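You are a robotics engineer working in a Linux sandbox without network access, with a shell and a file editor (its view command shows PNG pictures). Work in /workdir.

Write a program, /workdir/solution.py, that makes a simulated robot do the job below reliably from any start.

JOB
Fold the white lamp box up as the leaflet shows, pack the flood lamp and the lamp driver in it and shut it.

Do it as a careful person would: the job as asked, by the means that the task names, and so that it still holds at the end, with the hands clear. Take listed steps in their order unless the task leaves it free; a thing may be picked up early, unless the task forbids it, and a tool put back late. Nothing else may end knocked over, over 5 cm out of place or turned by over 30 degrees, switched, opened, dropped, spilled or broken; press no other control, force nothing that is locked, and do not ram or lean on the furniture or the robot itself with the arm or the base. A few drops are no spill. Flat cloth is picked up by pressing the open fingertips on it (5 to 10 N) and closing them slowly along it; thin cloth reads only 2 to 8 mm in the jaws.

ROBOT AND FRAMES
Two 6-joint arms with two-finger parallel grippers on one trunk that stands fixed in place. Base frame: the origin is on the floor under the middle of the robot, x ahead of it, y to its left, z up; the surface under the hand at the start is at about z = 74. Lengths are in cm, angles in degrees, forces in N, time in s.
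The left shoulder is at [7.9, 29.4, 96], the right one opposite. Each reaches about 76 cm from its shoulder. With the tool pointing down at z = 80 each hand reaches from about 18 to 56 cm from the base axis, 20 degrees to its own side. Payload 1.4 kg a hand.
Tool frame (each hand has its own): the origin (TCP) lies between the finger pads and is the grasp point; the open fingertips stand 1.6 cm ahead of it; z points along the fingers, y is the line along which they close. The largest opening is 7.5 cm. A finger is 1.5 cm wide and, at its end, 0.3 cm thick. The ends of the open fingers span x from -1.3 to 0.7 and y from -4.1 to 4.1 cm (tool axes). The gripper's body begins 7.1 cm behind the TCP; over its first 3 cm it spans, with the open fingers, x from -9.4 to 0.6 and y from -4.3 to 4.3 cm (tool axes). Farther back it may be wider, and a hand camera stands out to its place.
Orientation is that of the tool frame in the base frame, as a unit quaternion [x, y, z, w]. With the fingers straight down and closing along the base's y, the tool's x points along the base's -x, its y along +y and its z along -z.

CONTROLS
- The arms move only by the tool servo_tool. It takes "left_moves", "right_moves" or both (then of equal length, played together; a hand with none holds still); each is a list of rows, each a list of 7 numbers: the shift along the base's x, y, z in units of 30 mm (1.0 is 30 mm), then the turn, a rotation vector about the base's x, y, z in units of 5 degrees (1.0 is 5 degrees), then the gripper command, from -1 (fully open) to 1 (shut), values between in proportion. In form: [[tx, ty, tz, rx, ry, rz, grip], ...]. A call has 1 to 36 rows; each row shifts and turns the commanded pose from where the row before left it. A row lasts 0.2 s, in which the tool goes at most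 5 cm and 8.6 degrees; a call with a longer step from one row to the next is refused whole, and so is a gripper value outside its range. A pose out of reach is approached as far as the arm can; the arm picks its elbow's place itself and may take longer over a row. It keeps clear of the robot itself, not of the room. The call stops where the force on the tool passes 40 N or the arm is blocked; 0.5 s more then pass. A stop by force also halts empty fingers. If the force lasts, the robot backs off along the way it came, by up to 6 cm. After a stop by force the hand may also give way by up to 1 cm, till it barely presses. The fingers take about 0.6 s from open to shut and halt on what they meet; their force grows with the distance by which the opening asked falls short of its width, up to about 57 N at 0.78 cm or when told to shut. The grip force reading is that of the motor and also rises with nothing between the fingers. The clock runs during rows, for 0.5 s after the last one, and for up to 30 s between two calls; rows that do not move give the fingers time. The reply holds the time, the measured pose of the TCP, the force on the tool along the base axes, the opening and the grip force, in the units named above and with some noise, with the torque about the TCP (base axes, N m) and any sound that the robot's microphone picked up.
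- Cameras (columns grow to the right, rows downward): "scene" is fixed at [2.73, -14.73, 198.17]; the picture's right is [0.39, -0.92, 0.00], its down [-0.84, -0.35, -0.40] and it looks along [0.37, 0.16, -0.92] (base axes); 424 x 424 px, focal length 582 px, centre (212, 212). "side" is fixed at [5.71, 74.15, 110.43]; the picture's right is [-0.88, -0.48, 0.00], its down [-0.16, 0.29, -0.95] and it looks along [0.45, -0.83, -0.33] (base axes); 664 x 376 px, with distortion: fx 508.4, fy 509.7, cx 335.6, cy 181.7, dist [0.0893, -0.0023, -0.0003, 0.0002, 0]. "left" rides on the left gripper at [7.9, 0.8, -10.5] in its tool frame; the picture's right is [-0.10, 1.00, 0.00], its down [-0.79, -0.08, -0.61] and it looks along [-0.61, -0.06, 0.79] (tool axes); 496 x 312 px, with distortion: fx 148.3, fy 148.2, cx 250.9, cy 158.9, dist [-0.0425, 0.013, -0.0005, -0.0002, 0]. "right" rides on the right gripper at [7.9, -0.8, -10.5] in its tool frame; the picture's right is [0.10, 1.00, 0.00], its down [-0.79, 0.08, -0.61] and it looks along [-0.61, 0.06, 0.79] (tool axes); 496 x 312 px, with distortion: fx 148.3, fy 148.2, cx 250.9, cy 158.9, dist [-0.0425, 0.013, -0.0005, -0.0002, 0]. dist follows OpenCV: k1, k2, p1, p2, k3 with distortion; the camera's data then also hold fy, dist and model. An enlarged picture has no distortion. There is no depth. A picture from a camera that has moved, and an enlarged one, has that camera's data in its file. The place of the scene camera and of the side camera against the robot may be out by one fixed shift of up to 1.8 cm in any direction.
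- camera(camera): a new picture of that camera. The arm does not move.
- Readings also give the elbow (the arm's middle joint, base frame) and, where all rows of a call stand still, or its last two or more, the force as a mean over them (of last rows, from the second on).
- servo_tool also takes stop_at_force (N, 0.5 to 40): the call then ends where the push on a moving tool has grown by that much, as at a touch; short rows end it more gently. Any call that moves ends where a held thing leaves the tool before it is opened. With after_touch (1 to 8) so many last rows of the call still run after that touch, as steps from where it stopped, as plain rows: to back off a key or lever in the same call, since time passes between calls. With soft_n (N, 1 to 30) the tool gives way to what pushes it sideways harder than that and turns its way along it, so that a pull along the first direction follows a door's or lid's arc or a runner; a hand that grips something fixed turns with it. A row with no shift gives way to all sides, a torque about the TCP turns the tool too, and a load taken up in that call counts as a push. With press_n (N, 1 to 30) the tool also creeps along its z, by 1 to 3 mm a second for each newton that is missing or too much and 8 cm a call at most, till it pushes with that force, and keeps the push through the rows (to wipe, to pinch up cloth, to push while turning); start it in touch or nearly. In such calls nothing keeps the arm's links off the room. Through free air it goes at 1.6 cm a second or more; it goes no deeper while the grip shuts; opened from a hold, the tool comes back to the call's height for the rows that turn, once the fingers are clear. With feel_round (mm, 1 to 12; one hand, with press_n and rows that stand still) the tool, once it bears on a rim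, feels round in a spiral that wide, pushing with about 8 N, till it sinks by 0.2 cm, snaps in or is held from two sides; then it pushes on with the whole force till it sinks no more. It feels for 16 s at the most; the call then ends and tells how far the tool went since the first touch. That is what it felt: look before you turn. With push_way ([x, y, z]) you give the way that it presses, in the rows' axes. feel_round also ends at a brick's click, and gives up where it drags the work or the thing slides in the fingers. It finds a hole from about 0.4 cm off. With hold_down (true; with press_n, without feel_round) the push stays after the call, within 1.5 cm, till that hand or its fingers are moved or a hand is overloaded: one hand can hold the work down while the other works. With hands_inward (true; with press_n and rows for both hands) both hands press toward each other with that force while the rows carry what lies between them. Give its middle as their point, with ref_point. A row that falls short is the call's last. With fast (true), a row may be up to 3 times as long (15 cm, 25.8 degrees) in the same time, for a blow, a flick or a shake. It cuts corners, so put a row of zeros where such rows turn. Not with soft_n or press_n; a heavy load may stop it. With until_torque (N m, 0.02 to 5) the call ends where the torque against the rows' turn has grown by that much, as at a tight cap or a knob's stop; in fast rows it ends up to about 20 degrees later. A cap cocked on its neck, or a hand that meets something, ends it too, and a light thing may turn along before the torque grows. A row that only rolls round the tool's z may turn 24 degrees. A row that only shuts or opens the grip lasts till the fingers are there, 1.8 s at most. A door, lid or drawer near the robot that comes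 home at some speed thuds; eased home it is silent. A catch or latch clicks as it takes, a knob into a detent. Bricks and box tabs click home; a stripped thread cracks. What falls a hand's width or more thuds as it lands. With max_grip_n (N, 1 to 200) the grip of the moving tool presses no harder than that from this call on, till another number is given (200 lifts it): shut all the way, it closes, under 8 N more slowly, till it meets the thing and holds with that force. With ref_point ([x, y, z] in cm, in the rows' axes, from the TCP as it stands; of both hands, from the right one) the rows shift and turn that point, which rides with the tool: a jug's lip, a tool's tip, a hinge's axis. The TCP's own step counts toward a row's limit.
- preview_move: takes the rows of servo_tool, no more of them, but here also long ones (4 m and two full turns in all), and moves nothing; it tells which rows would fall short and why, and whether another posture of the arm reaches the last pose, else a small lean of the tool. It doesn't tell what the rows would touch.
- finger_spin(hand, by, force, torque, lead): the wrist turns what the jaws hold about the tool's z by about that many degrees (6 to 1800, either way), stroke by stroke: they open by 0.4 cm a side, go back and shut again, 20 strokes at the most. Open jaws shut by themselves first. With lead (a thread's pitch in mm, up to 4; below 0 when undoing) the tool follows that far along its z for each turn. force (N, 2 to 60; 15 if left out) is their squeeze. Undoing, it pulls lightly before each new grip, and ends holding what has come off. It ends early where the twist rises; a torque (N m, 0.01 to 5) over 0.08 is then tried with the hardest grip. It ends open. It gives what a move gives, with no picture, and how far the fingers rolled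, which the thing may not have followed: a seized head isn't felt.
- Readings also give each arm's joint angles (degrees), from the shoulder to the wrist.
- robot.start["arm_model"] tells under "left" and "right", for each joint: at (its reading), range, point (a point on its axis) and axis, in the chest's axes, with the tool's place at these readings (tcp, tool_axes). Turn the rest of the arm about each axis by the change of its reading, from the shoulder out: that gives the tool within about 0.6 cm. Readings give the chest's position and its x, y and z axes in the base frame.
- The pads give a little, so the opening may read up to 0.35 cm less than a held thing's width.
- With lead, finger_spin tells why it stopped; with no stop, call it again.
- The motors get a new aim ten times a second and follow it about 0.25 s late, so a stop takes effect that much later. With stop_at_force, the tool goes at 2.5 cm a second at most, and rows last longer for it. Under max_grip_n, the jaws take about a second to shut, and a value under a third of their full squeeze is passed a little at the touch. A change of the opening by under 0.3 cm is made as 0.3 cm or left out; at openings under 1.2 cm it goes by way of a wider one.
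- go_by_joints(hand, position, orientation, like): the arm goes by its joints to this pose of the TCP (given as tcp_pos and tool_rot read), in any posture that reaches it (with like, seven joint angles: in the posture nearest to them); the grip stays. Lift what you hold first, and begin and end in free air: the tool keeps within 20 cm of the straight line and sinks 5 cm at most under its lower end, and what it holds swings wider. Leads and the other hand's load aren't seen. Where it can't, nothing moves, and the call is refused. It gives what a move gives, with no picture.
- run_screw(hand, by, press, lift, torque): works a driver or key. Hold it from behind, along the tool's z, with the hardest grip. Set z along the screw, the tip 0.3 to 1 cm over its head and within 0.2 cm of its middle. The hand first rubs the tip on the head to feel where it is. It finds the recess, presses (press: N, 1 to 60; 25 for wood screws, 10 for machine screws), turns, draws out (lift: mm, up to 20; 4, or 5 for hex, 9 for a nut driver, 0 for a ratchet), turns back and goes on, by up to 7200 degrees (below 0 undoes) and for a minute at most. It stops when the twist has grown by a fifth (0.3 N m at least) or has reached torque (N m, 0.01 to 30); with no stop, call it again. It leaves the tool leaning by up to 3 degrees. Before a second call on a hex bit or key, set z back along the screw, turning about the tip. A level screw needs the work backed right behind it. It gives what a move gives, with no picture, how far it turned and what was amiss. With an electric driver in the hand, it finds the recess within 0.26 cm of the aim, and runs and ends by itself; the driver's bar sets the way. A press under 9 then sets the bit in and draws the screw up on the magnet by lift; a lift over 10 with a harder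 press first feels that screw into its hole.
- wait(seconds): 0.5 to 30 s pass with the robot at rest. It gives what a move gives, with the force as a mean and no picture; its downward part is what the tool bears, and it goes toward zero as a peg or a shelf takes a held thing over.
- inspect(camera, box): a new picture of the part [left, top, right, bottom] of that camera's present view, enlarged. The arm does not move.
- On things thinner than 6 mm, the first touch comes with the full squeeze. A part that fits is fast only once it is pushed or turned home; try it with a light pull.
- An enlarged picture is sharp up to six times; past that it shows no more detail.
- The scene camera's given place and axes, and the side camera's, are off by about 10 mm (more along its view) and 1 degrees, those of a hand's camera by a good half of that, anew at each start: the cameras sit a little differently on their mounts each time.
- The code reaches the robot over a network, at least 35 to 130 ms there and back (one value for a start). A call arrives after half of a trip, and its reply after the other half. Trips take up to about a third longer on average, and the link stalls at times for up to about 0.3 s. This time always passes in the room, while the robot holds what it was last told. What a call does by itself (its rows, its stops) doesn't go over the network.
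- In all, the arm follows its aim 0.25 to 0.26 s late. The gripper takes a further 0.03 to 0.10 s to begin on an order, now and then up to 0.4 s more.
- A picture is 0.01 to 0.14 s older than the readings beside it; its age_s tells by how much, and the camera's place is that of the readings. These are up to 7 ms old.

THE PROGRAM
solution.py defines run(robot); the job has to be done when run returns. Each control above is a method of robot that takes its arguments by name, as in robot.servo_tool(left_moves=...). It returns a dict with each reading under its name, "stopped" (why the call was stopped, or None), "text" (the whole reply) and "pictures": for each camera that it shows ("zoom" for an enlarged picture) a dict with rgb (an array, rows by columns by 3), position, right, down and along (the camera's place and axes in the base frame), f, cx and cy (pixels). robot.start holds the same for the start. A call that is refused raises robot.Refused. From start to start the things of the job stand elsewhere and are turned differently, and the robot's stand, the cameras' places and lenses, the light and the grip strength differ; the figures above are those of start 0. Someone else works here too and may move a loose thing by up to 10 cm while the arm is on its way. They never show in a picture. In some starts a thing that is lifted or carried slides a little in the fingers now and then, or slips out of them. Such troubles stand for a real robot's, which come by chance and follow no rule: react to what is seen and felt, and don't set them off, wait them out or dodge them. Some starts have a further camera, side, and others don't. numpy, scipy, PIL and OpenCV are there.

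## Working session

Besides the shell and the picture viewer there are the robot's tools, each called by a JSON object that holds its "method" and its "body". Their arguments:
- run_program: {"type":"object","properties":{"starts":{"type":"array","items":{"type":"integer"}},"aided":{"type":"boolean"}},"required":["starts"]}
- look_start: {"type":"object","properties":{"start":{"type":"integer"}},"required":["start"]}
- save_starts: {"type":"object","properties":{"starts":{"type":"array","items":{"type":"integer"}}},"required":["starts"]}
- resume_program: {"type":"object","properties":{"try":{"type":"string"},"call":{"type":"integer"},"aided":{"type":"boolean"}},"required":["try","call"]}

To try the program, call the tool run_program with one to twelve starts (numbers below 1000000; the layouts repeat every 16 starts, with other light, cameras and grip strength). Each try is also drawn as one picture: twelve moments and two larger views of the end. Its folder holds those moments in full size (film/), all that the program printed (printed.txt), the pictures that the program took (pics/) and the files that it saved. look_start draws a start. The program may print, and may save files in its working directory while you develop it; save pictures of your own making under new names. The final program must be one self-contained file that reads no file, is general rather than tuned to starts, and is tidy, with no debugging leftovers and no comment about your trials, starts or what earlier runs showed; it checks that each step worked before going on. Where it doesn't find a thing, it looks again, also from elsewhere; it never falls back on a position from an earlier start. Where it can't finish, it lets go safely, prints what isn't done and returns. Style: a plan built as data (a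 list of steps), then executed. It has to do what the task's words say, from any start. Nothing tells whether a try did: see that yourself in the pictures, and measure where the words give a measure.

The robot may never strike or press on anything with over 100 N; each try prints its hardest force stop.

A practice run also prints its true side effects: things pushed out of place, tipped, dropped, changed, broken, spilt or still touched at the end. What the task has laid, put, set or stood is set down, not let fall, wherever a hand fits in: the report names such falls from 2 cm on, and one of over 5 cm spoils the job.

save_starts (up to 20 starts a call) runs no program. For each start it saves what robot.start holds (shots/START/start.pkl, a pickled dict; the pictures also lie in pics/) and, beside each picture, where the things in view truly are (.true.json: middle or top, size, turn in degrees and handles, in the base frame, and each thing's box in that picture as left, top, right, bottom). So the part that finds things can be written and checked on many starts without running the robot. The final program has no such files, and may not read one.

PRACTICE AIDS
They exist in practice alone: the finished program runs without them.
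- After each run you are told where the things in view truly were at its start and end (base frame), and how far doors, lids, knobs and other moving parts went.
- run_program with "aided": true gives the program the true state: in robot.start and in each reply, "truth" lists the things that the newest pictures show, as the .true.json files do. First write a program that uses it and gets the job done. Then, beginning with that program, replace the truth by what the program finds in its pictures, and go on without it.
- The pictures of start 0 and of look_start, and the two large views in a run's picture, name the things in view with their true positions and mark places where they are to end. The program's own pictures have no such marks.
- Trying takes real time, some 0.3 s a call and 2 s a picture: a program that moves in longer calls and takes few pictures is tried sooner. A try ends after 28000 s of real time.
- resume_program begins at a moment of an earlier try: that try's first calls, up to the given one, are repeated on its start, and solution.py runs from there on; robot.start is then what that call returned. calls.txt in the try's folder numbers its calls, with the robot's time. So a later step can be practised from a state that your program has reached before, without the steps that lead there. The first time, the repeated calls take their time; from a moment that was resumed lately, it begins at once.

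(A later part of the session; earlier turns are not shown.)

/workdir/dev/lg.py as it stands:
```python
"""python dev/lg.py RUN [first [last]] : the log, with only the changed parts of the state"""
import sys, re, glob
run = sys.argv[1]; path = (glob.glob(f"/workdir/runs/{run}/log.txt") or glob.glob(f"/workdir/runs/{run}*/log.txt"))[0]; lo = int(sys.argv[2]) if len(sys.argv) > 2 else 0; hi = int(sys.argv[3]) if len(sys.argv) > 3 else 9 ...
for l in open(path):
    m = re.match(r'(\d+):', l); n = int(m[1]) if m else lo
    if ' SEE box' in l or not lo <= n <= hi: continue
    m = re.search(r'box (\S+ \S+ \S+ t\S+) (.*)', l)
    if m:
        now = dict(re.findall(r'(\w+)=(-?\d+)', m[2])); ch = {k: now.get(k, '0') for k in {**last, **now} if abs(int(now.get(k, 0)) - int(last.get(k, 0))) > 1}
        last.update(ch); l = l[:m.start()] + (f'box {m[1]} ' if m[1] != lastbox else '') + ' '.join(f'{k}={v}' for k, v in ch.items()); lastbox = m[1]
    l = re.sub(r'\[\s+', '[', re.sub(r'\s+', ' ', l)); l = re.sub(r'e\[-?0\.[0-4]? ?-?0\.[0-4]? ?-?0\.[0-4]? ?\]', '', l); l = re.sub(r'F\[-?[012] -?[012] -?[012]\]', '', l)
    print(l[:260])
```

{"method": "run_program", "body": {"starts": [0,5,14], "aided": true}}

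```text
start 0: the program ran to its end; ended at 341 s after 139 calls; force stops 0; side effects: sales box front is still touched; sales box left front ear is still touched; sales box left side is still touched; sales box left roll is still touched; sales box left inner is still touched; picture: runs/035_start0/film.png
truly, at the start (base frame, cm): white lamp box middle [44.1, 5.0, 74.1], turned -27.0 degrees; flood lamp middle [42.2, 34.8, 75.2], turned 115.0 degrees; white lamp box inside top [44.3, 5.4, 74.2], turned -27.0 degrees; lamp driver middle [49.5, -24.1, 74.9], turned 42.0 degrees; white lamp box left back ear middle [38.3, 16.9, 74.1], turned to 0.0 degrees (shut 90.0, open 0.0); white lamp box left lid wing middle [42.5, 24.2, 74.1], turned to 0.0 degrees (shut 90.0, open 0.0); white lamp box left inner wall middle [27.8, 13.2, 74.1], turned to -0.0 degrees (shut 90.0, open 0.0); white lamp box left wall top middle [30.7, 11.8, 74.1], turned to -0.0 degrees (shut 90.0, open 0.0); white lamp box left outer wall middle [33.7, 10.3, 74.1], turned to -0.0 degrees (shut 90.0, open 0.0); white lamp box front wall middle [40.4, -2.3, 74.1], turned to 0.0 degrees (shut 90.0, open 0.0); white lamp box left front ear middle [31.1, 2.6, 74.1], turned to -0.0 degrees (shut 90.0, open 0.0); white lamp box back wall middle [47.8, 12.4, 74.1], turned to -0.0 degrees (shut 90.0, open 0.0); white lamp box lid middle [51.4, 19.6, 74.1], turned to -0.0 degrees (shut 90.0, open 0.0); white lamp box right front ear middle [50.0, -6.9, 74.1], turned to -0.0 degrees (shut 90.0, open 0.0); white lamp box tuck flap middle [54.9, 26.5, 74.1], turned to -0.0 degrees (shut 90.0, open 0.0); white lamp box right outer wall middle [54.6, -0.2, 74.1], turned to -0.0 degrees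 (shut 90.0, open 0.0)
truly, at the end (base frame, cm): white lamp box middle [40.3, 4.8, 81.3], turned -114.0 degrees; flood lamp middle [38.7, 35.0, 75.2], turned -179.0 degrees; white lamp box inside top [40.7, 4.6, 81.1], turned -114.0 degrees; lamp driver middle [40.1, -33.0, 74.9], turned 0.0 degrees; white lamp box left front ear middle [43.8, 13.2, 83.9], turned to 89.9 degrees (shut 90.0, open 0.0); white lamp box left wall top middle [48.0, 11.6, 84.4], turned to -8.9 degrees (shut 90.0, open 0.0); white lamp box left outer wall middle [45.8, 12.1, 81.9], turned to 90.4 degrees (shut 90.0, open 0.0); white lamp box left inner wall middle [50.2, 11.1, 86.8], turned to 10.0 degrees (shut 90.0, open 0.0); white lamp box left back ear middle [48.2, 10.2, 79.8], turned to 92.8 degrees (shut 90.0, open 0.0); white lamp box front wall middle [39.1, 6.6, 86.9], turned to 87.4 degrees (shut 90.0, open 0.0); white lamp box left lid wing middle [56.6, 9.0, 82.1], turned to 0.2 degrees (shut 90.0, open 0.0); white lamp box back wall middle [46.1, 1.9, 79.7], turned to 75.3 degrees (shut 90.0, open 0.0); white lamp box lid middle [52.6, 0.0, 84.0], turned to -0.6 degrees (shut 90.0, open 0.0); white lamp box right front ear middle [37.1, -1.8, 87.1], turned to 89.4 degrees (shut 90.0, open 0.0); white lamp box right back ear middle [41.9, -7.6, 81.3], turned to -9.0 degrees (shut 90.0, open 0.0); white lamp box right wall top middle [41.1, -3.5, 87.5], turned to 90.7 degrees (shut 90.0, open 0.0)
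truly, parts that move: white lamp box left back ear turns from 90 (shut) to 0 (open) degrees: 0 at the start, -25.6 to 166.5 on the way, 92.8 at the end; white lamp box left lid wing turns from 90 (shut) to 0 (open) degrees: 0 at the start, 0 to 0.3 on the way, 0.2 at the end; white lamp box left inner wall turns from 90 (shut) to 0 (open) degrees: -0 at the start, -0.1 to 71.9 on the way, 10 at the end; white lamp box left wall top turns from 90 (shut) to 0 (open) degrees: -0 at the start, -10.9 to 9.1 on the way, -8.9 at the end; white lamp box left outer wall turns from 90 (shut) to 0 (open) degrees: -0 at the start, -0 to 90.4 on the way, 90.4 at the end; white lamp box front wall turns from 90 (shut) to 0 (open) degrees: 0 at the start, 0 to 153.5 on the way, 87.4 at the end; white lamp box left front ear turns from 90 (shut) to 0 (open) degrees: -0 at the start, -28.3 to 157.1 on the way, 89.9 at the end; white lamp box back wall turns from 90 (shut) to 0 (open) degrees: -0 at the start, -0 to 151.5 on the way, 75.3 at the end

start 5: the program crashed; ended at 171 s after 78 calls; force stops 3, the hardest at 48 N; side effects: sales box is still touched; picture: runs/035_start5/film.png
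truly, at the start (base frame, cm): white lamp box middle [37.8, -17.8, 74.1], turned -47.0 degrees; flood lamp middle [41.4, 29.4, 75.2], turned 81.0 degrees; white lamp box inside top [38.1, -17.5, 74.2], turned -47.0 degrees; lamp driver middle [54.8, -50.3, 74.9], turned -106.0 degrees; white lamp box front wall middle [31.8, -23.4, 74.1], turned to 0.0 degrees (shut 90.0, open 0.0); white lamp box left front ear middle [24.7, -15.5, 74.1], turned to -0.0 degrees (shut 90.0, open 0.0); white lamp box right front ear middle [39.1, -31.0, 74.1], turned to -0.0 degrees (shut 90.0, open 0.0); white lamp box left outer wall middle [29.9, -9.2, 74.1], turned to -0.0 degrees (shut 90.0, open 0.0); white lamp box right outer wall middle [45.8, -26.4, 74.1], turned to -0.0 degrees (shut 90.0, open 0.0); white lamp box back wall middle [43.8, -12.2, 74.1], turned to -0.0 degrees (shut 90.0, open 0.0); white lamp box left wall top middle [27.6, -6.8, 74.1], turned to -0.0 degrees (shut 90.0, open 0.0); white lamp box right wall top middle [48.0, -28.8, 74.1], turned to -0.0 degrees (shut 90.0, open 0.0); red lead middle [32.9, 56.9, 74.3]; red plug middle [42.2, 54.6, 74.6], turned -90.0 degrees; white lamp box left back ear middle [36.5, -4.6, 74.1], turned to 0.0 degrees (shut 90.0, open 0.0); white lamp box right back ear middle [50.9, -20.1, 74.1], turned to 0.0 degrees (shut 90.0, open 0.0)
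truly, at the end (base frame, cm): white lamp box middle [43.7, -9.6, 74.1], turned -52.0 degrees; flood lamp middle [41.4, 29.4, 75.2], turned 81.0 degrees; white lamp box inside top [44.0, -9.4, 74.2], turned -52.0 degrees; lamp driver middle [54.8, -50.3, 74.9], turned -106.0 degrees; white lamp box front wall middle [37.2, -14.6, 74.1], turned to 0.3 degrees (shut 90.0, open 0.0); white lamp box left lid wing middle [50.5, 8.4, 74.1], turned to 1.1 degrees (shut 90.0, open 0.0); white lamp box back wall middle [50.2, -4.6, 74.1], turned to 0.1 degrees (shut 90.0, open 0.0); white lamp box left back ear middle [43.6, 3.7, 74.1], turned to 0.3 degrees (shut 90.0, open 0.0); white lamp box left outer wall middle [36.5, -0.3, 74.1], turned to 0.1 degrees (shut 90.0, open 0.0); white lamp box right outer wall middle [50.8, -18.9, 74.1], turned to 0.3 degrees (shut 90.0, open 0.0); white lamp box left front ear middle [30.8, -6.1, 74.1], turned to 0.5 degrees (shut 90.0, open 0.0); white lamp box right front ear middle [43.8, -22.9, 74.1], turned to 0.4 degrees (shut 90.0, open 0.0); white lamp box right back ear middle [56.5, -13.1, 74.1], turned to 0.4 degrees (shut 90.0, open 0.0); white lamp box left wall top middle [34.5, 2.3, 74.1], turned to -0.1 degrees (shut 90.0, open 0.0); white lamp box right wall top middle [52.8, -21.5, 74.1], turned to 0.1 degrees (shut 90.0, open 0.0); white lamp box left inner wall middle [32.5, 4.9, 74.1], turned to -0.0 degrees (shut 90.0, open 0.0)
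truly, parts that move: white lamp box front wall turns from 90 (shut) to 0 (open) degrees: 0 at the start, -0.3 to 0.3 on the way, 0.3 at the end; white lamp box left front ear turns from 90 (shut) to 0 (open) degrees: -0 at the start, -0 to 0.6 on the way, 0.5 at the end; white lamp box right front ear turns from 90 (shut) to 0 (open) degrees: -0 at the start, -0 to 0.4 on the way, 0.4 at the end; white lamp box left outer wall turns from 90 (shut) to 0 (open) degrees: -0 at the start, -0 to 0.4 on the way, 0.1 at the end; white lamp box right outer wall turns from 90 (shut) to 0 (open) degrees: -0 at the start, -0 to 0.4 on the way, 0.3 at the end; white lamp box back wall turns from 90 (shut) to 0 (open) degrees: -0 at the start, -0 to 0.6 on the way, 0.1 at the end; white lamp box left wall top turns from 90 (shut) to 0 (open) degrees: -0 at the start, -0.1 to -0 on the way, -0.1 at the end; white lamp box right wall top turns from 90 (shut) to 0 (open) degrees: -0 at the start, -0 to 0.1 on the way, 0.1 at the end
Traceback (most recent call last):
  File "solution.py", line 1105, in run
    lift_back(g); fold_front_and_back(g); checkpoint(g, 'walls'); turn_box(g); checkpoint(g, 'turned')
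    ~~~~~~~~~^^^
  File "solution.py", line 859, in lift_back
    hoist(job, side, frame, 0, -20, HALF_WIDTH, 26.85, 106)
    ~~~~~^^^^^^^^^^^^^^^^^^^^^^^^^^^^^^^^^^^^^^^^^^^^^^^^^^
  File "solution.py", line 831, in hoist
    job.go({side: [pose(at, 5) for at in between(20, angle, 10)] + [pose(angle, 5)] + [pose(at, 3) for at in between(angle, 55, 20)]}, frame, step=2.5)
    ~~~~~~^^^^^^^^^^^^^^^^^^^^^^^^^^^^^^^^^^^^^^^^^^^^^^^^^^^^^^^^^^^^^^^^^^^^^^^^^^^^^^^^^^^^^^^^^^^^^^^^^^^^^^^^^^^^^^^^^^^^^^^^^^^^^^^^^^^^^^^^^^^^^
  File "solution.py", line 671, in go
    return self.arms.move({side: [pose if isinstance(pose, Pose) else frame.pose(side, *pose) for pose in way]
           ~~~~~~~~~~~~~~^^^^^^^^^^^^^^^^^^^^^^^^^^^^^^^^^^^^^^^^^^^^^^^^^^^^^^^^^^^^^^^^^^^^^^^^^^^^^^^^^^^^^
  File "solution.py", line 1065, in logged
    ok = move(ways, **k); F = job.box or BASE
  File "solution.py", line 215, in move
    self.reading = self.robot.servo_tool(**rows, **options, **({'fast': True} if long_rows else {}))
                   ~~~~~~~~~~~~~~~~~~~~~^^^^^^^^^^^^^^^^^^^^^^^^^^^^^^^^^^^^^^^^^^^^^^^^^^^^^^^^^^^^
  File "solution.py", line 1046, in call
    r = getattr(s.r, name)(**k); s.note(r); s.n += 1
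Refused: row 1 steps farther than a row can; nothing moved

start 14: the program ran to its end; ended at 331 s after 135 calls; force stops 0; side effects: sales box left inner is still touched; picture: runs/035_start14/film.png
truly, at the start (base frame, cm): white lamp box middle [36.7, -0.6, 74.1], turned -124.0 degrees; flood lamp middle [47.8, 21.9, 75.2], turned 70.0 degrees; white lamp box inside top [37.0, -0.8, 74.2], turned -124.0 degrees; lamp driver middle [35.5, -28.2, 74.9], turned 165.0 degrees; white lamp box right back ear middle [37.5, -13.9, 74.1], turned to 0.0 degrees (shut 90.0, open 0.0); white lamp box right inner wall middle [26.5, -15.8, 74.1], turned to -0.0 degrees (shut 90.0, open 0.0); white lamp box right wall top middle [28.3, -13.1, 74.1], turned to -0.0 degrees (shut 90.0, open 0.0); white lamp box right outer wall middle [30.2, -10.3, 74.1], turned to -0.0 degrees (shut 90.0, open 0.0); white lamp box right lid wing middle [44.7, -18.1, 74.1], turned to 0.0 degrees (shut 90.0, open 0.0); white lamp box back wall middle [43.5, -5.2, 74.1], turned to -0.0 degrees (shut 90.0, open 0.0); white lamp box right front ear middle [24.1, -4.9, 74.1], turned to -0.0 degrees (shut 90.0, open 0.0); white lamp box lid middle [50.2, -9.7, 74.1], turned to -0.0 degrees (shut 90.0, open 0.0); white lamp box tuck flap middle [56.7, -14.0, 74.1], turned to -0.0 degrees (shut 90.0, open 0.0); white lamp box front wall middle [29.9, 3.9, 74.1], turned to 0.0 degrees (shut 90.0, open 0.0); red lead middle [32.9, 66.9, 74.3]; red plug middle [42.2, 64.6, 74.6], turned -90.0 degrees
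truly, at the end (base frame, cm): white lamp box middle [37.1, 3.4, 79.8], turned -97.0 degrees; flood lamp middle [57.1, 20.1, 75.2], turned 69.0 degrees; white lamp box inside top [37.5, 3.4, 79.8], turned -97.0 degrees; lamp driver middle [39.2, -33.6, 74.9], turned 179.0 degrees; white lamp box left wall top middle [39.5, 13.2, 88.7], turned to 5.3 degrees (shut 90.0, open 0.0); white lamp box left outer wall middle [38.7, 12.3, 85.5], turned to 55.1 degrees (shut 90.0, open 0.0); white lamp box left inner wall middle [40.2, 13.5, 91.8], turned to 2.9 degrees (shut 90.0, open 0.0); white lamp box left front ear middle [35.5, 10.4, 86.2], turned to 86.9 degrees (shut 90.0, open 0.0); white lamp box left back ear middle [42.4, 10.1, 84.9], turned to 85.8 degrees (shut 90.0, open 0.0); white lamp box left lid wing middle [48.3, 8.9, 91.2], turned to 0.1 degrees (shut 90.0, open 0.0); white lamp box front wall middle [32.4, 2.6, 83.8], turned to 83.6 degrees (shut 90.0, open 0.0); white lamp box back wall middle [43.5, 2.2, 81.2], turned to 73.8 degrees (shut 90.0, open 0.0); white lamp box right inner wall middle [36.2, -11.3, 78.2], turned to 91.4 degrees (shut 90.0, open 0.0); white lamp box lid middle [47.2, -0.5, 87.9], turned to 0.2 degrees (shut 90.0, open 0.0); white lamp box right lid wing middle [45.4, -9.9, 85.1], turned to 20.7 degrees (shut 90.0, open 0.0); white lamp box right wall top middle [35.5, -10.8, 75.3], turned to 10.1 degrees (shut 90.0, open 0.0)
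truly, parts that move: white lamp box right back ear turns from 90 (shut) to 0 (open) degrees: 0 at the start, -11.5 to 13.3 on the way, 10.5 at the end; white lamp box right inner wall turns from 90 (shut) to 0 (open) degrees: -0 at the start, -0 to 156.5 on the way, 91.4 at the end; white lamp box right wall top turns from 90 (shut) to 0 (open) degrees: -0 at the start, -0 to 24.4 on the way, 10.1 at the end; white lamp box right outer wall turns from 90 (shut) to 0 (open) degrees: -0 at the start, -3.9 to 0.9 on the way, -3.9 at the end; white lamp box right lid wing turns from 90 (shut) to 0 (open) degrees: 0 at the start, 0 to 49.1 on the way, 20.7 at the end; white lamp box back wall turns from 90 (shut) to 0 (open) degrees: -0 at the start, -0 to 146.3 on the way, 73.8 at the end; white lamp box right front ear turns from 90 (shut) to 0 (open) degrees: -0 at the start, -37 to 154.8 on the way, 83.5 at the end; white lamp box lid turns from 90 (shut) to 0 (open) degrees: -0 at the start, -3.8 to 3.4 on the way, 0.2 at the end
```

```bash
cd /workdir; for s in 0 5 14; do echo == $s; python dev/lg.py 035_start$s/ 2>/dev/null | head -0; sed -i 's|glob.glob(f./workdir/runs/{run}\*/log.txt.)\[0\]|(glob.glob(f"/workdir/runs/{run}/log.txt") or glob.glob(f"/workdir/runs/{run}*/log.txt"))[0]|' dev/lg.py; grep -E "CP|TEXT|tab" runs/035_start$s/log.txt | cut -c1-200; done
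```

```text
== 0
37:52s CP placed box 35.9 -3.5 87 t0 
67:135s CP walls box 35.8 -2.6 89 t0 front=82 back=90 tuck=4 lfe=-13 lbe=-11 rfe=-13 rbe=-11
71:150s CP turned box 41.1 0.2 2 t0 front=90 back=87 tuck=4 lfe=-13 lbe=-11 rfe=-13 rbe=-11
84:191s   TEXT right hand out of reach, approached as far as the arm can: row 9 (row 9: joint 4 at its end (1 is at the shoulder); short by 0.3 cm and 2.0 degrees)
91:216s CP ears box 41.1 0.2 2 t0 front=73 back=67 tuck=4 lfe=88 lbe=94 rfe=92 rbe=-10
103:248s CP righted box 41.1 0.2 2 t0 front=91 back=86 lid=-2 tuck=4 lfe=88 lbe=94 rfe=92 rbe=-10 rw=18 ri=23
110:269s    tab 8.03 0.19 89.8 72.9 106.3
113:274s   TEXT heard: click
115:279s    tab 8.14 0.04 89.6 91.2 89.2
117:285s CP right box 41.1 0.2 2 t0 front=91 back=76 lid=-1 tuck=4 lfe=88 lbe=94 rfe=90 rbe=-11 rw=17 ro=90 rt=92 ri=89
130:320s    tab 7.44 12.88 90.2 -10.9 21.9
134:326s   TEXT stopped in row 3 (left hand): the arm was blocked; the commanded pose is now the measured one
136:331s    tab 8.02 12.99 90.4 -4.3 9.0
139:340s    tab 8.02 0.05 89.5 90.7 88.6
139:340s    tab 8.45 13.00 90.4 -8.9 10.0
139:340s CP sides box 40.3 4.8 -24 t43 front=87 back=75 tuck=4 lfe=90 lbe=93 lo=90 lt=-9 li=10 rfe=89 rbe=-9 rw=17 ro=90 rt=91 ri=89
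== 5
32:66s   TEXT left hand out of reach, approached as far as the arm can: row 3 (row 3: the arm would meet the robot's body; short by 0.3 cm and 1.0 degrees)
33:66s   TEXT left hand out of reach, approached as far as the arm can: row 1 (row 1: the arm would meet the robot's body; short by 5.6 cm and 11.0 degrees)
37:74s   TEXT stopped in row 14 (right hand): the force on the tool passed its limit at 48 N (the readings are from after the stop); the commanded pose is now the measured one
40:87s   TEXT left hand out of reach, approached as far as the arm can: row 4 (row 4: the arm would meet the robot's body; short by 0.6 cm and 1.0 degrees)
41:88s   TEXT left hand out of reach, approached as far as the arm can: row 1 (row 1: the arm would meet the robot's body; short by 7.8 cm and 17.0 degrees)
45:95s   TEXT stopped in row 14 (right hand): the force on the tool passed its limit at 46 N (the readings are from after the stop); the commanded pose is now the measured one
48:108s   TEXT left hand out of reach, approached as far as the arm can: row 5 (row 5: the arm would meet the robot's body; short by 0.7 cm and 1.0 degrees)
49:109s   TEXT left hand out of reach, approached as far as the arm can: row 1 (row 1: the arm would meet the robot's body; short by 5.8 cm and 13.0 degrees)
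52:111s CP placed box 43.8 -9.2 37 t0 
53:117s   TEXT stopped in row 13 (right hand): the force on the tool passed its limit at 40 N (the readings are from after the stop); the commanded pose is now the measured one
58:129s   TEXT left hand out of reach, approached as far as the arm can: row 5 (row 5: joint 4 at its end (1 is at the shoulder); short by 0.6 cm and 4.0 degrees)
62:139s   TEXT left hand out of reach, approached as far as the arm can: row 6 (row 6: joint 4 at its end (1 is at the shoulder); short by 1.4 cm and 7.0 degrees)
66:148s   TEXT left hand out of reach, approached as far as the arm can: row 5 (row 5: joint 4 at its end (1 is at the shoulder); short by 0.7 cm and 4.0 degrees)
70:157s   TEXT left hand out of reach, approached as far as the arm can: row 5 (row 5: joint 4 at its end (1 is at the shoulder); short by 0.6 cm and 4.0 degrees)
74:167s   TEXT left hand out of reach, approached as far as the arm can: row 6 (row 6: joint 4 at its end (1 is at the shoulder); short by 1.5 cm and 7.0 degrees)
75:168s   TEXT left hand out of reach, approached as far as the arm can: row 4 (row 4: joint 4 at its end (1 is at the shoulder); short by 0.3 cm and 2.0 degrees)
76:170s   TEXT left hand out of reach, approached as far as the arm can: row 1 (row 1: joint 4 at its end (1 is at the shoulder); short by 0.4 cm and 4.0 degrees)
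77:171s   TEXT left hand out of reach, approached as far as the arm can: row 1 (row 1: joint 4 at its end (1 is at the shoulder); short by 0.7 cm and 1.0 degrees)
== 14
37:51s CP placed box 34.9 3.5 -89 t0 
63:125s CP walls box 35.2 3.9 -96 t0 front=92 back=86 tuck=3 lfe=-17 rfe=-17
67:142s CP turned box 40.2 -0.7 -3 t0 front=91 back=84 tuck=3 lfe=-17 rfe=-17
86:207s CP ears box 40.2 -0.6 -3 t0 front=74 back=72 tuck=2 lfe=90 lbe=86 rfe=87 rbe=13
98:239s CP righted box 40.2 -0.6 -3 t0 front=92 back=83 lid=-2 tuck=2 lfe=90 lbe=86 rfe=87 rbe=13 rw=22 ri=28
105:260s    tab 9.00 0.57 -0.0 21.4 155.9
111:271s    tab 9.00 0.56 0.0 21.2 156.2
113:277s CP right box 40.2 -0.6 -2 t1 front=92 back=67 lid=-1 tuck=2 lfe=90 lbe=86 rfe=88 rbe=10 rw=22 rt=21 ri=156
126:311s    tab 7.93 12.97 89.6 0.6 6.2
132:321s    tab 2.69 9.18 90.0 17.4 49.7
135:331s    tab 14.42 5.91 -3.9 10.1 91.4
135:331s    tab 15.17 11.17 55.1 5.3 2.9
135:331s CP sides box 37.1 3.5 -7 t23 front=84 back=74 tuck=-3 lfe=87 lbe=86 lo=55 lt=5 li=3 rfe=84 rbe=10 rw=21 ro=-4 rt=10 ri=91
```

```bash
cd /workdir && wc -l src/*.py dev/*.py && cat src/a_core.py src/b_arms.py
```

```text
    91 src/a_core.py
   139 src/b_arms.py
    85 src/c_model.py
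   118 src/d_view.py
    43 src/d_witems.py
   115 src/e_eyes.py
   196 src/f_job.py
   234 src/g_fold.py
    21 dev/base.py
     6 dev/build.py
    22 dev/clr.py
    66 dev/ctl.py
    34 dev/e1.py
    21 dev/e10.py
    12 dev/e11.py
    25 dev/e12.py
    31 dev/e13.py
    33 dev/e14.py
    31 dev/e15.py
     6 dev/e16.py
    12 dev/e17.py
     7 dev/e18.py
    18 dev/e19.py
    18 dev/e2.py
    16 dev/e20.py
    12 dev/e21.py
    11 dev/e22.py
     8 dev/e23.py
    16 dev/e24.py
    11 dev/e25.py
    11 dev/e26.py
    11 dev/e27.py
    25 dev/e3.py
    13 dev/e4.py
    23 dev/e5.py
    27 dev/e6.py
    26 dev/e7.py
    26 dev/e8.py
    25 dev/e9.py
    32 dev/h.py
    22 dev/kin.py
    12 dev/lg.py
    15 dev/mont.py
    44 dev/pnp.py
   159 dev/rep.py
    70 dev/tools.py
    25 dev/top.py
    12 dev/vw.py
  2036 total
"""Fold a roll-end mailer box, pack the flood lamp and the lamp driver in it and shut it.

Lengths are in cm and angles in degrees. The box frame has its origin under the middle of the box's
floor, x toward the lid, y toward the left side wall and z up. Hand poses are written for the left
hand and are mirrored for the right one.
"""
import re
from typing import NamedTuple

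import cv2
import numpy as np
from scipy.optimize import least_squares
from scipy.spatial.transform import Rotation

TABLE = 74.0
LEFT, RIGHT = 1, -1
NAME = {LEFT: 'left', RIGHT: 'right'}
DOWN = np.diag([-1.0, 1.0, -1.0])
TIP = np.array([0.05, 0.0, 1.6])
WIDEST = 7.5


class Trouble(Exception):
    """A step cannot be done."""


def vec(*values):
    return np.array(values, float)


def turn(x=0.0, y=0.0, z=0.0):
    """The rotation matrix of a rotation vector in degrees."""
    return Rotation.from_rotvec([x, y, z], degrees=True).as_matrix()


def turn_of(matrix):
    return Rotation.from_matrix(matrix).as_rotvec(degrees=True)


def cos(angle):
    return np.cos(np.radians(angle))


def sin(angle):
    return np.sin(np.radians(angle))


def wrap(angle, period=360.0):
    return (angle + period / 2) % period - period / 2


def corners(xs, ys, zs):
    return np.array([(x, y, z) for x in xs for y in ys for z in zs], float)


class Pose(NamedTuple):
    """Where the fingertips are, how the hand is turned and opened, and the force with which it pushes."""
    tip: np.ndarray
    axes: np.ndarray
    gap: float = 0.0
    push: np.ndarray = np.zeros(3)

    def toward(self, other, share):
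        axes = turn(*turn_of(other.axes @ self.axes.T) * share) @ self.axes
        return Pose(self.tip + (other.tip - self.tip) * share, axes, self.gap + (other.gap - self.gap) * share,
                    self.push + (other.push - self.push) * share)


class Frame:
    """A place and a heading on the table."""

    def __init__(self, x=0.0, y=0.0, yaw=0.0):
        self.x, self.y, self.yaw = float(x), float(y), float(yaw)
        self.origin, self.axes = vec(x, y, TABLE), turn(z=yaw)

    def to_base(self, points):
        return np.asarray(points, float) @ self.axes.T + self.origin

    def from_base(self, points):
        return (np.asarray(points, float) - self.origin) @ self.axes

    def moved(self, x, y, yaw=0.0):
        """The frame that lies at this place and heading within this one."""
        return Frame(*self.to_base([x, y, 0])[:2], self.yaw + yaw)

    def pose(self, side, x, y, z, yaw=0.0, ahead=0.0, out=0.0, gap=0.0, push=(0, 0, 0)):
        """Fingertips at (x, y, z); the hand is turned by yaw and then leans ahead (+x) and out (+y)."""
        axes = self.axes @ turn(-side * out, ahead) @ turn(z=side * yaw) @ DOWN
        return Pose(self.to_base([x, side * y, z]), axes, gap, self.axes @ (vec(1, side, 1) * push))


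FLANGE = np.array([4.36, 0.0, 16.64])
CAMERA_END = np.array([10.5, 0.0, -11.5])
UPPER_ARM, FOREARM, WRIST_LINK, FOREARM_BEND = 26.4, 25.22, 7.4, 13.76
JOINT_RANGE = np.array([[-148, 173], [-88, 118], [2, 175], [-88, 88], [2, 178], [-118, 118]])
STIFFNESS = np.array([80.0, 80.0, 80.0, 10.0, 10.0, 10.0])
FRICTION = np.array([0.15, 0.8, 0.6, 1.1, 0.9, 1.0])
SOFTNESS = np.array([0.2, 0.2, 0.13])


def forward(side, joints):
    """The tool's place and axes for six joint angles, and a point on and the way of each joint's axis."""
    swing = turn(z=-side * joints[0])
    base = vec(6, 30 * side, 96)
    shoulder = base + swing @ vec(2, 0, 0)
    elbow = shoulder + swing @ turn(y=joints[1])[:, 2] * UPPER_ARM
    cuff = elbow + swing @ turn(y=joints[1] + joints[2] - FOREARM_BEND)[:, 2] * FOREARM
    link = swing @ turn(y=sum(joints[1:4]))
    wrist = cuff + link[:, 2] * WRIST_LINK
    axes = link @ turn(x=side * (90 - joints[4])) @ turn(z=-side * joints[5])
    ways = [vec(0, 0, -side), swing[:, 1], swing[:, 1], swing[:, 1], -side * link[:, 0], -side * axes[:, 2]]
    return wrist + axes @ FLANGE, axes, np.array([base, shoulder, elbow, cuff, wrist, wrist]), np.array(ways)


def inverse(side, place, axes):
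    """The joint angles for a tool pose, and the margin in degrees by which the arm reaches it."""
    wrist = place - axes @ FLANGE - vec(6, 30 * side, 96)
    bearing = np.degrees(np.arctan2(wrist[1], wrist[0]))
    pitch, roll, spin = Rotation.from_matrix(turn(z=-bearing) @ axes).as_euler('YXZ', degrees=True)
    pitch %= 360
    far, high = np.hypot(*wrist[:2]) - 2 - WRIST_LINK * sin(pitch), wrist[2] - WRIST_LINK * cos(pitch)
    span = np.hypot(far, high)
    bend = np.degrees(np.arccos(np.clip((span ** 2 - UPPER_ARM ** 2 - FOREARM ** 2) / (2 * UPPER_ARM * FOREARM), -1, 1)))
    shoulder = np.degrees(np.arctan2(far, high) - np.arctan2(FOREARM * sin(bend), UPPER_ARM + FOREARM * cos(bend)))
    elbow = bend + FOREARM_BEND
    joints = vec(-side * bearing, shoulder, elbow, pitch - shoulder - elbow, 90 - side * roll, -side * spin)
    margin = min(np.min(joints - JOINT_RANGE[:, 0]), np.min(JOINT_RANGE[:, 1] - joints), 4 * (UPPER_ARM + FOREARM - span))
    return joints, margin


class Arm:
    """One soft arm. It turns a wanted pose into a command that allows for joint errors, friction and load."""

    def __init__(self, side, reading):
        self.side, self.name = side, NAME[side]
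        self.errors = np.zeros(6)
        self.note(reading)
        self.aim = self.pose()
        self.rest()

    def note(self, reading):
        self.place = vec(*reading[self.name + '_tcp_pos'])
        self.axes = Rotation.from_quat(reading[self.name + '_tool_rot']).as_matrix()
        self.joints = inverse(self.side, self.place, self.axes)[0]
        self.gap, self.force = reading[self.name + '_finger_gap'], vec(*reading[self.name + '_wrist_force'])

    def pose(self):
        place, axes = forward(self.side, self.joints + self.errors)[:2]
        return Pose(place + axes @ TIP, axes, self.gap)

    def rest(self):
        """After a stop the robot's command is the measured pose."""
        self.aim = self.pose()._replace(gap=self.aim.gap)
        self.command, self.wanted, self.lead = (self.place, self.axes), self.joints, np.zeros(6)

    def fall_short(self):
        """After a row that was out of reach the command has fallen short as far as the hand has."""
        self.wanted = self.joints + self.wanted - self.joints_for(self.aim)[0]
        self.aim = self.pose()._replace(gap=self.aim.gap, push=self.aim.push)
        self.command = forward(self.side, self.wanted + self.lead)[:2]

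    def correct(self, errors):
        """Takes over new joint errors, without moving."""
        place, axes = forward(self.side, self.joints_for(self.aim)[0] + errors)[:2]
        self.errors, self.aim = errors, self.aim._replace(tip=place + axes @ TIP, axes=axes)

    def joints_for(self, pose):
        joints, margin = inverse(self.side, pose.tip - pose.axes @ TIP, pose.axes)
        return joints - self.errors, margin

    def allows(self, pose):
        """Whether the arm reaches this pose with its wrist and its camera clear of the robot's trunk."""
        wrist, camera = (pose.tip + pose.axes @ (point - TIP) for point in (-FLANGE, CAMERA_END))
        return wrist[0] > 23 and (camera[0] > 16.5 or camera[2] > 92) and self.joints_for(pose)[1] > 3

    def give(self, joints, push):
        """How far the joints give way when the fingertips push with this force."""
        place, axes, points, ways = forward(self.side, joints)
        return np.degrees(np.cross(ways, place + axes @ TIP - points) @ push / 100 / STIFFNESS)

    def row(self, pose):
        joints = self.joints_for(pose)[0]
        wanted = joints + self.give(joints, pose.push)
        self.lead = np.clip(self.lead + 4 * (wanted - self.wanted), -FRICTION, FRICTION)
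        place, axes = forward(self.side, wanted + self.lead)[:2]
        shift, rotation = place - self.command[0], turn_of(axes @ self.command[1].T)
        self.aim, self.wanted, self.command = pose, wanted, (place, axes)
        return [float(v) for v in (*shift / 3, *rotation / 5, np.clip(1 - 2 * pose.gap / WIDEST, -1, 1))]


class Arms(dict):
    """Both arms, by side."""

    def __init__(self, robot):
        super().__init__({side: Arm(side, robot.start) for side in NAME})
        self.robot, self.reading = robot, robot.start

    def move(self, ways, step=3.5, swing=7.0, carrying=False, **options):
        """ways: for each side a list of poses. The hands pass their n-th poses together.

        Card that slides out from between the fingers ends the move only if something is being carried.
        """
        paths = {side: [self[side].aim] for side in ways}
        for k in range(max(map(len, ways.values()))):
            legs = {side: (paths[side][-1], way[min(k, len(way) - 1)]) for side, way in ways.items()}
            count = int(np.ceil(max(max(np.linalg.norm(b.tip - a.tip + (b.push - a.push) * SOFTNESS) / step,
                                        np.linalg.norm(turn_of(b.axes @ a.axes.T)) / swing, 0.1) for a, b in legs.values())))
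            for side, (a, b) in legs.items():
                paths[side] += [a.toward(b, n / count) for n in range(1, count + 1)]
        first = 1
        while first < len(next(iter(paths.values()))):
            rows = {NAME[side] + '_moves': [self[side].row(pose) for pose in path[first:first + 36]] for side, path in paths.items()}
            every = np.array(sum(rows.values(), []))
            long_rows = np.linalg.norm(every[:, :3], axis=1).max() > 1.65 or np.linalg.norm(every[:, 3:6], axis=1).max() > 1.7
            self.reading = self.robot.servo_tool(**rows, **options, **({'fast': True} if long_rows else {}))
            for arm in self.values():
                arm.note(self.reading)
            if not self.reading['stopped']:
                for side in ways:
                    if f'{NAME[side]} hand out of reach' in self.reading['text']:
                        self[side].fall_short()
                first += 36
                continue
            for side in ways:
                self[side].rest()
            slipped = re.search(r'row (\d+).*left the tool', self.reading['text'])
            if carrying or not slipped:
                return False
            first += int(slipped[1])
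        return True
```

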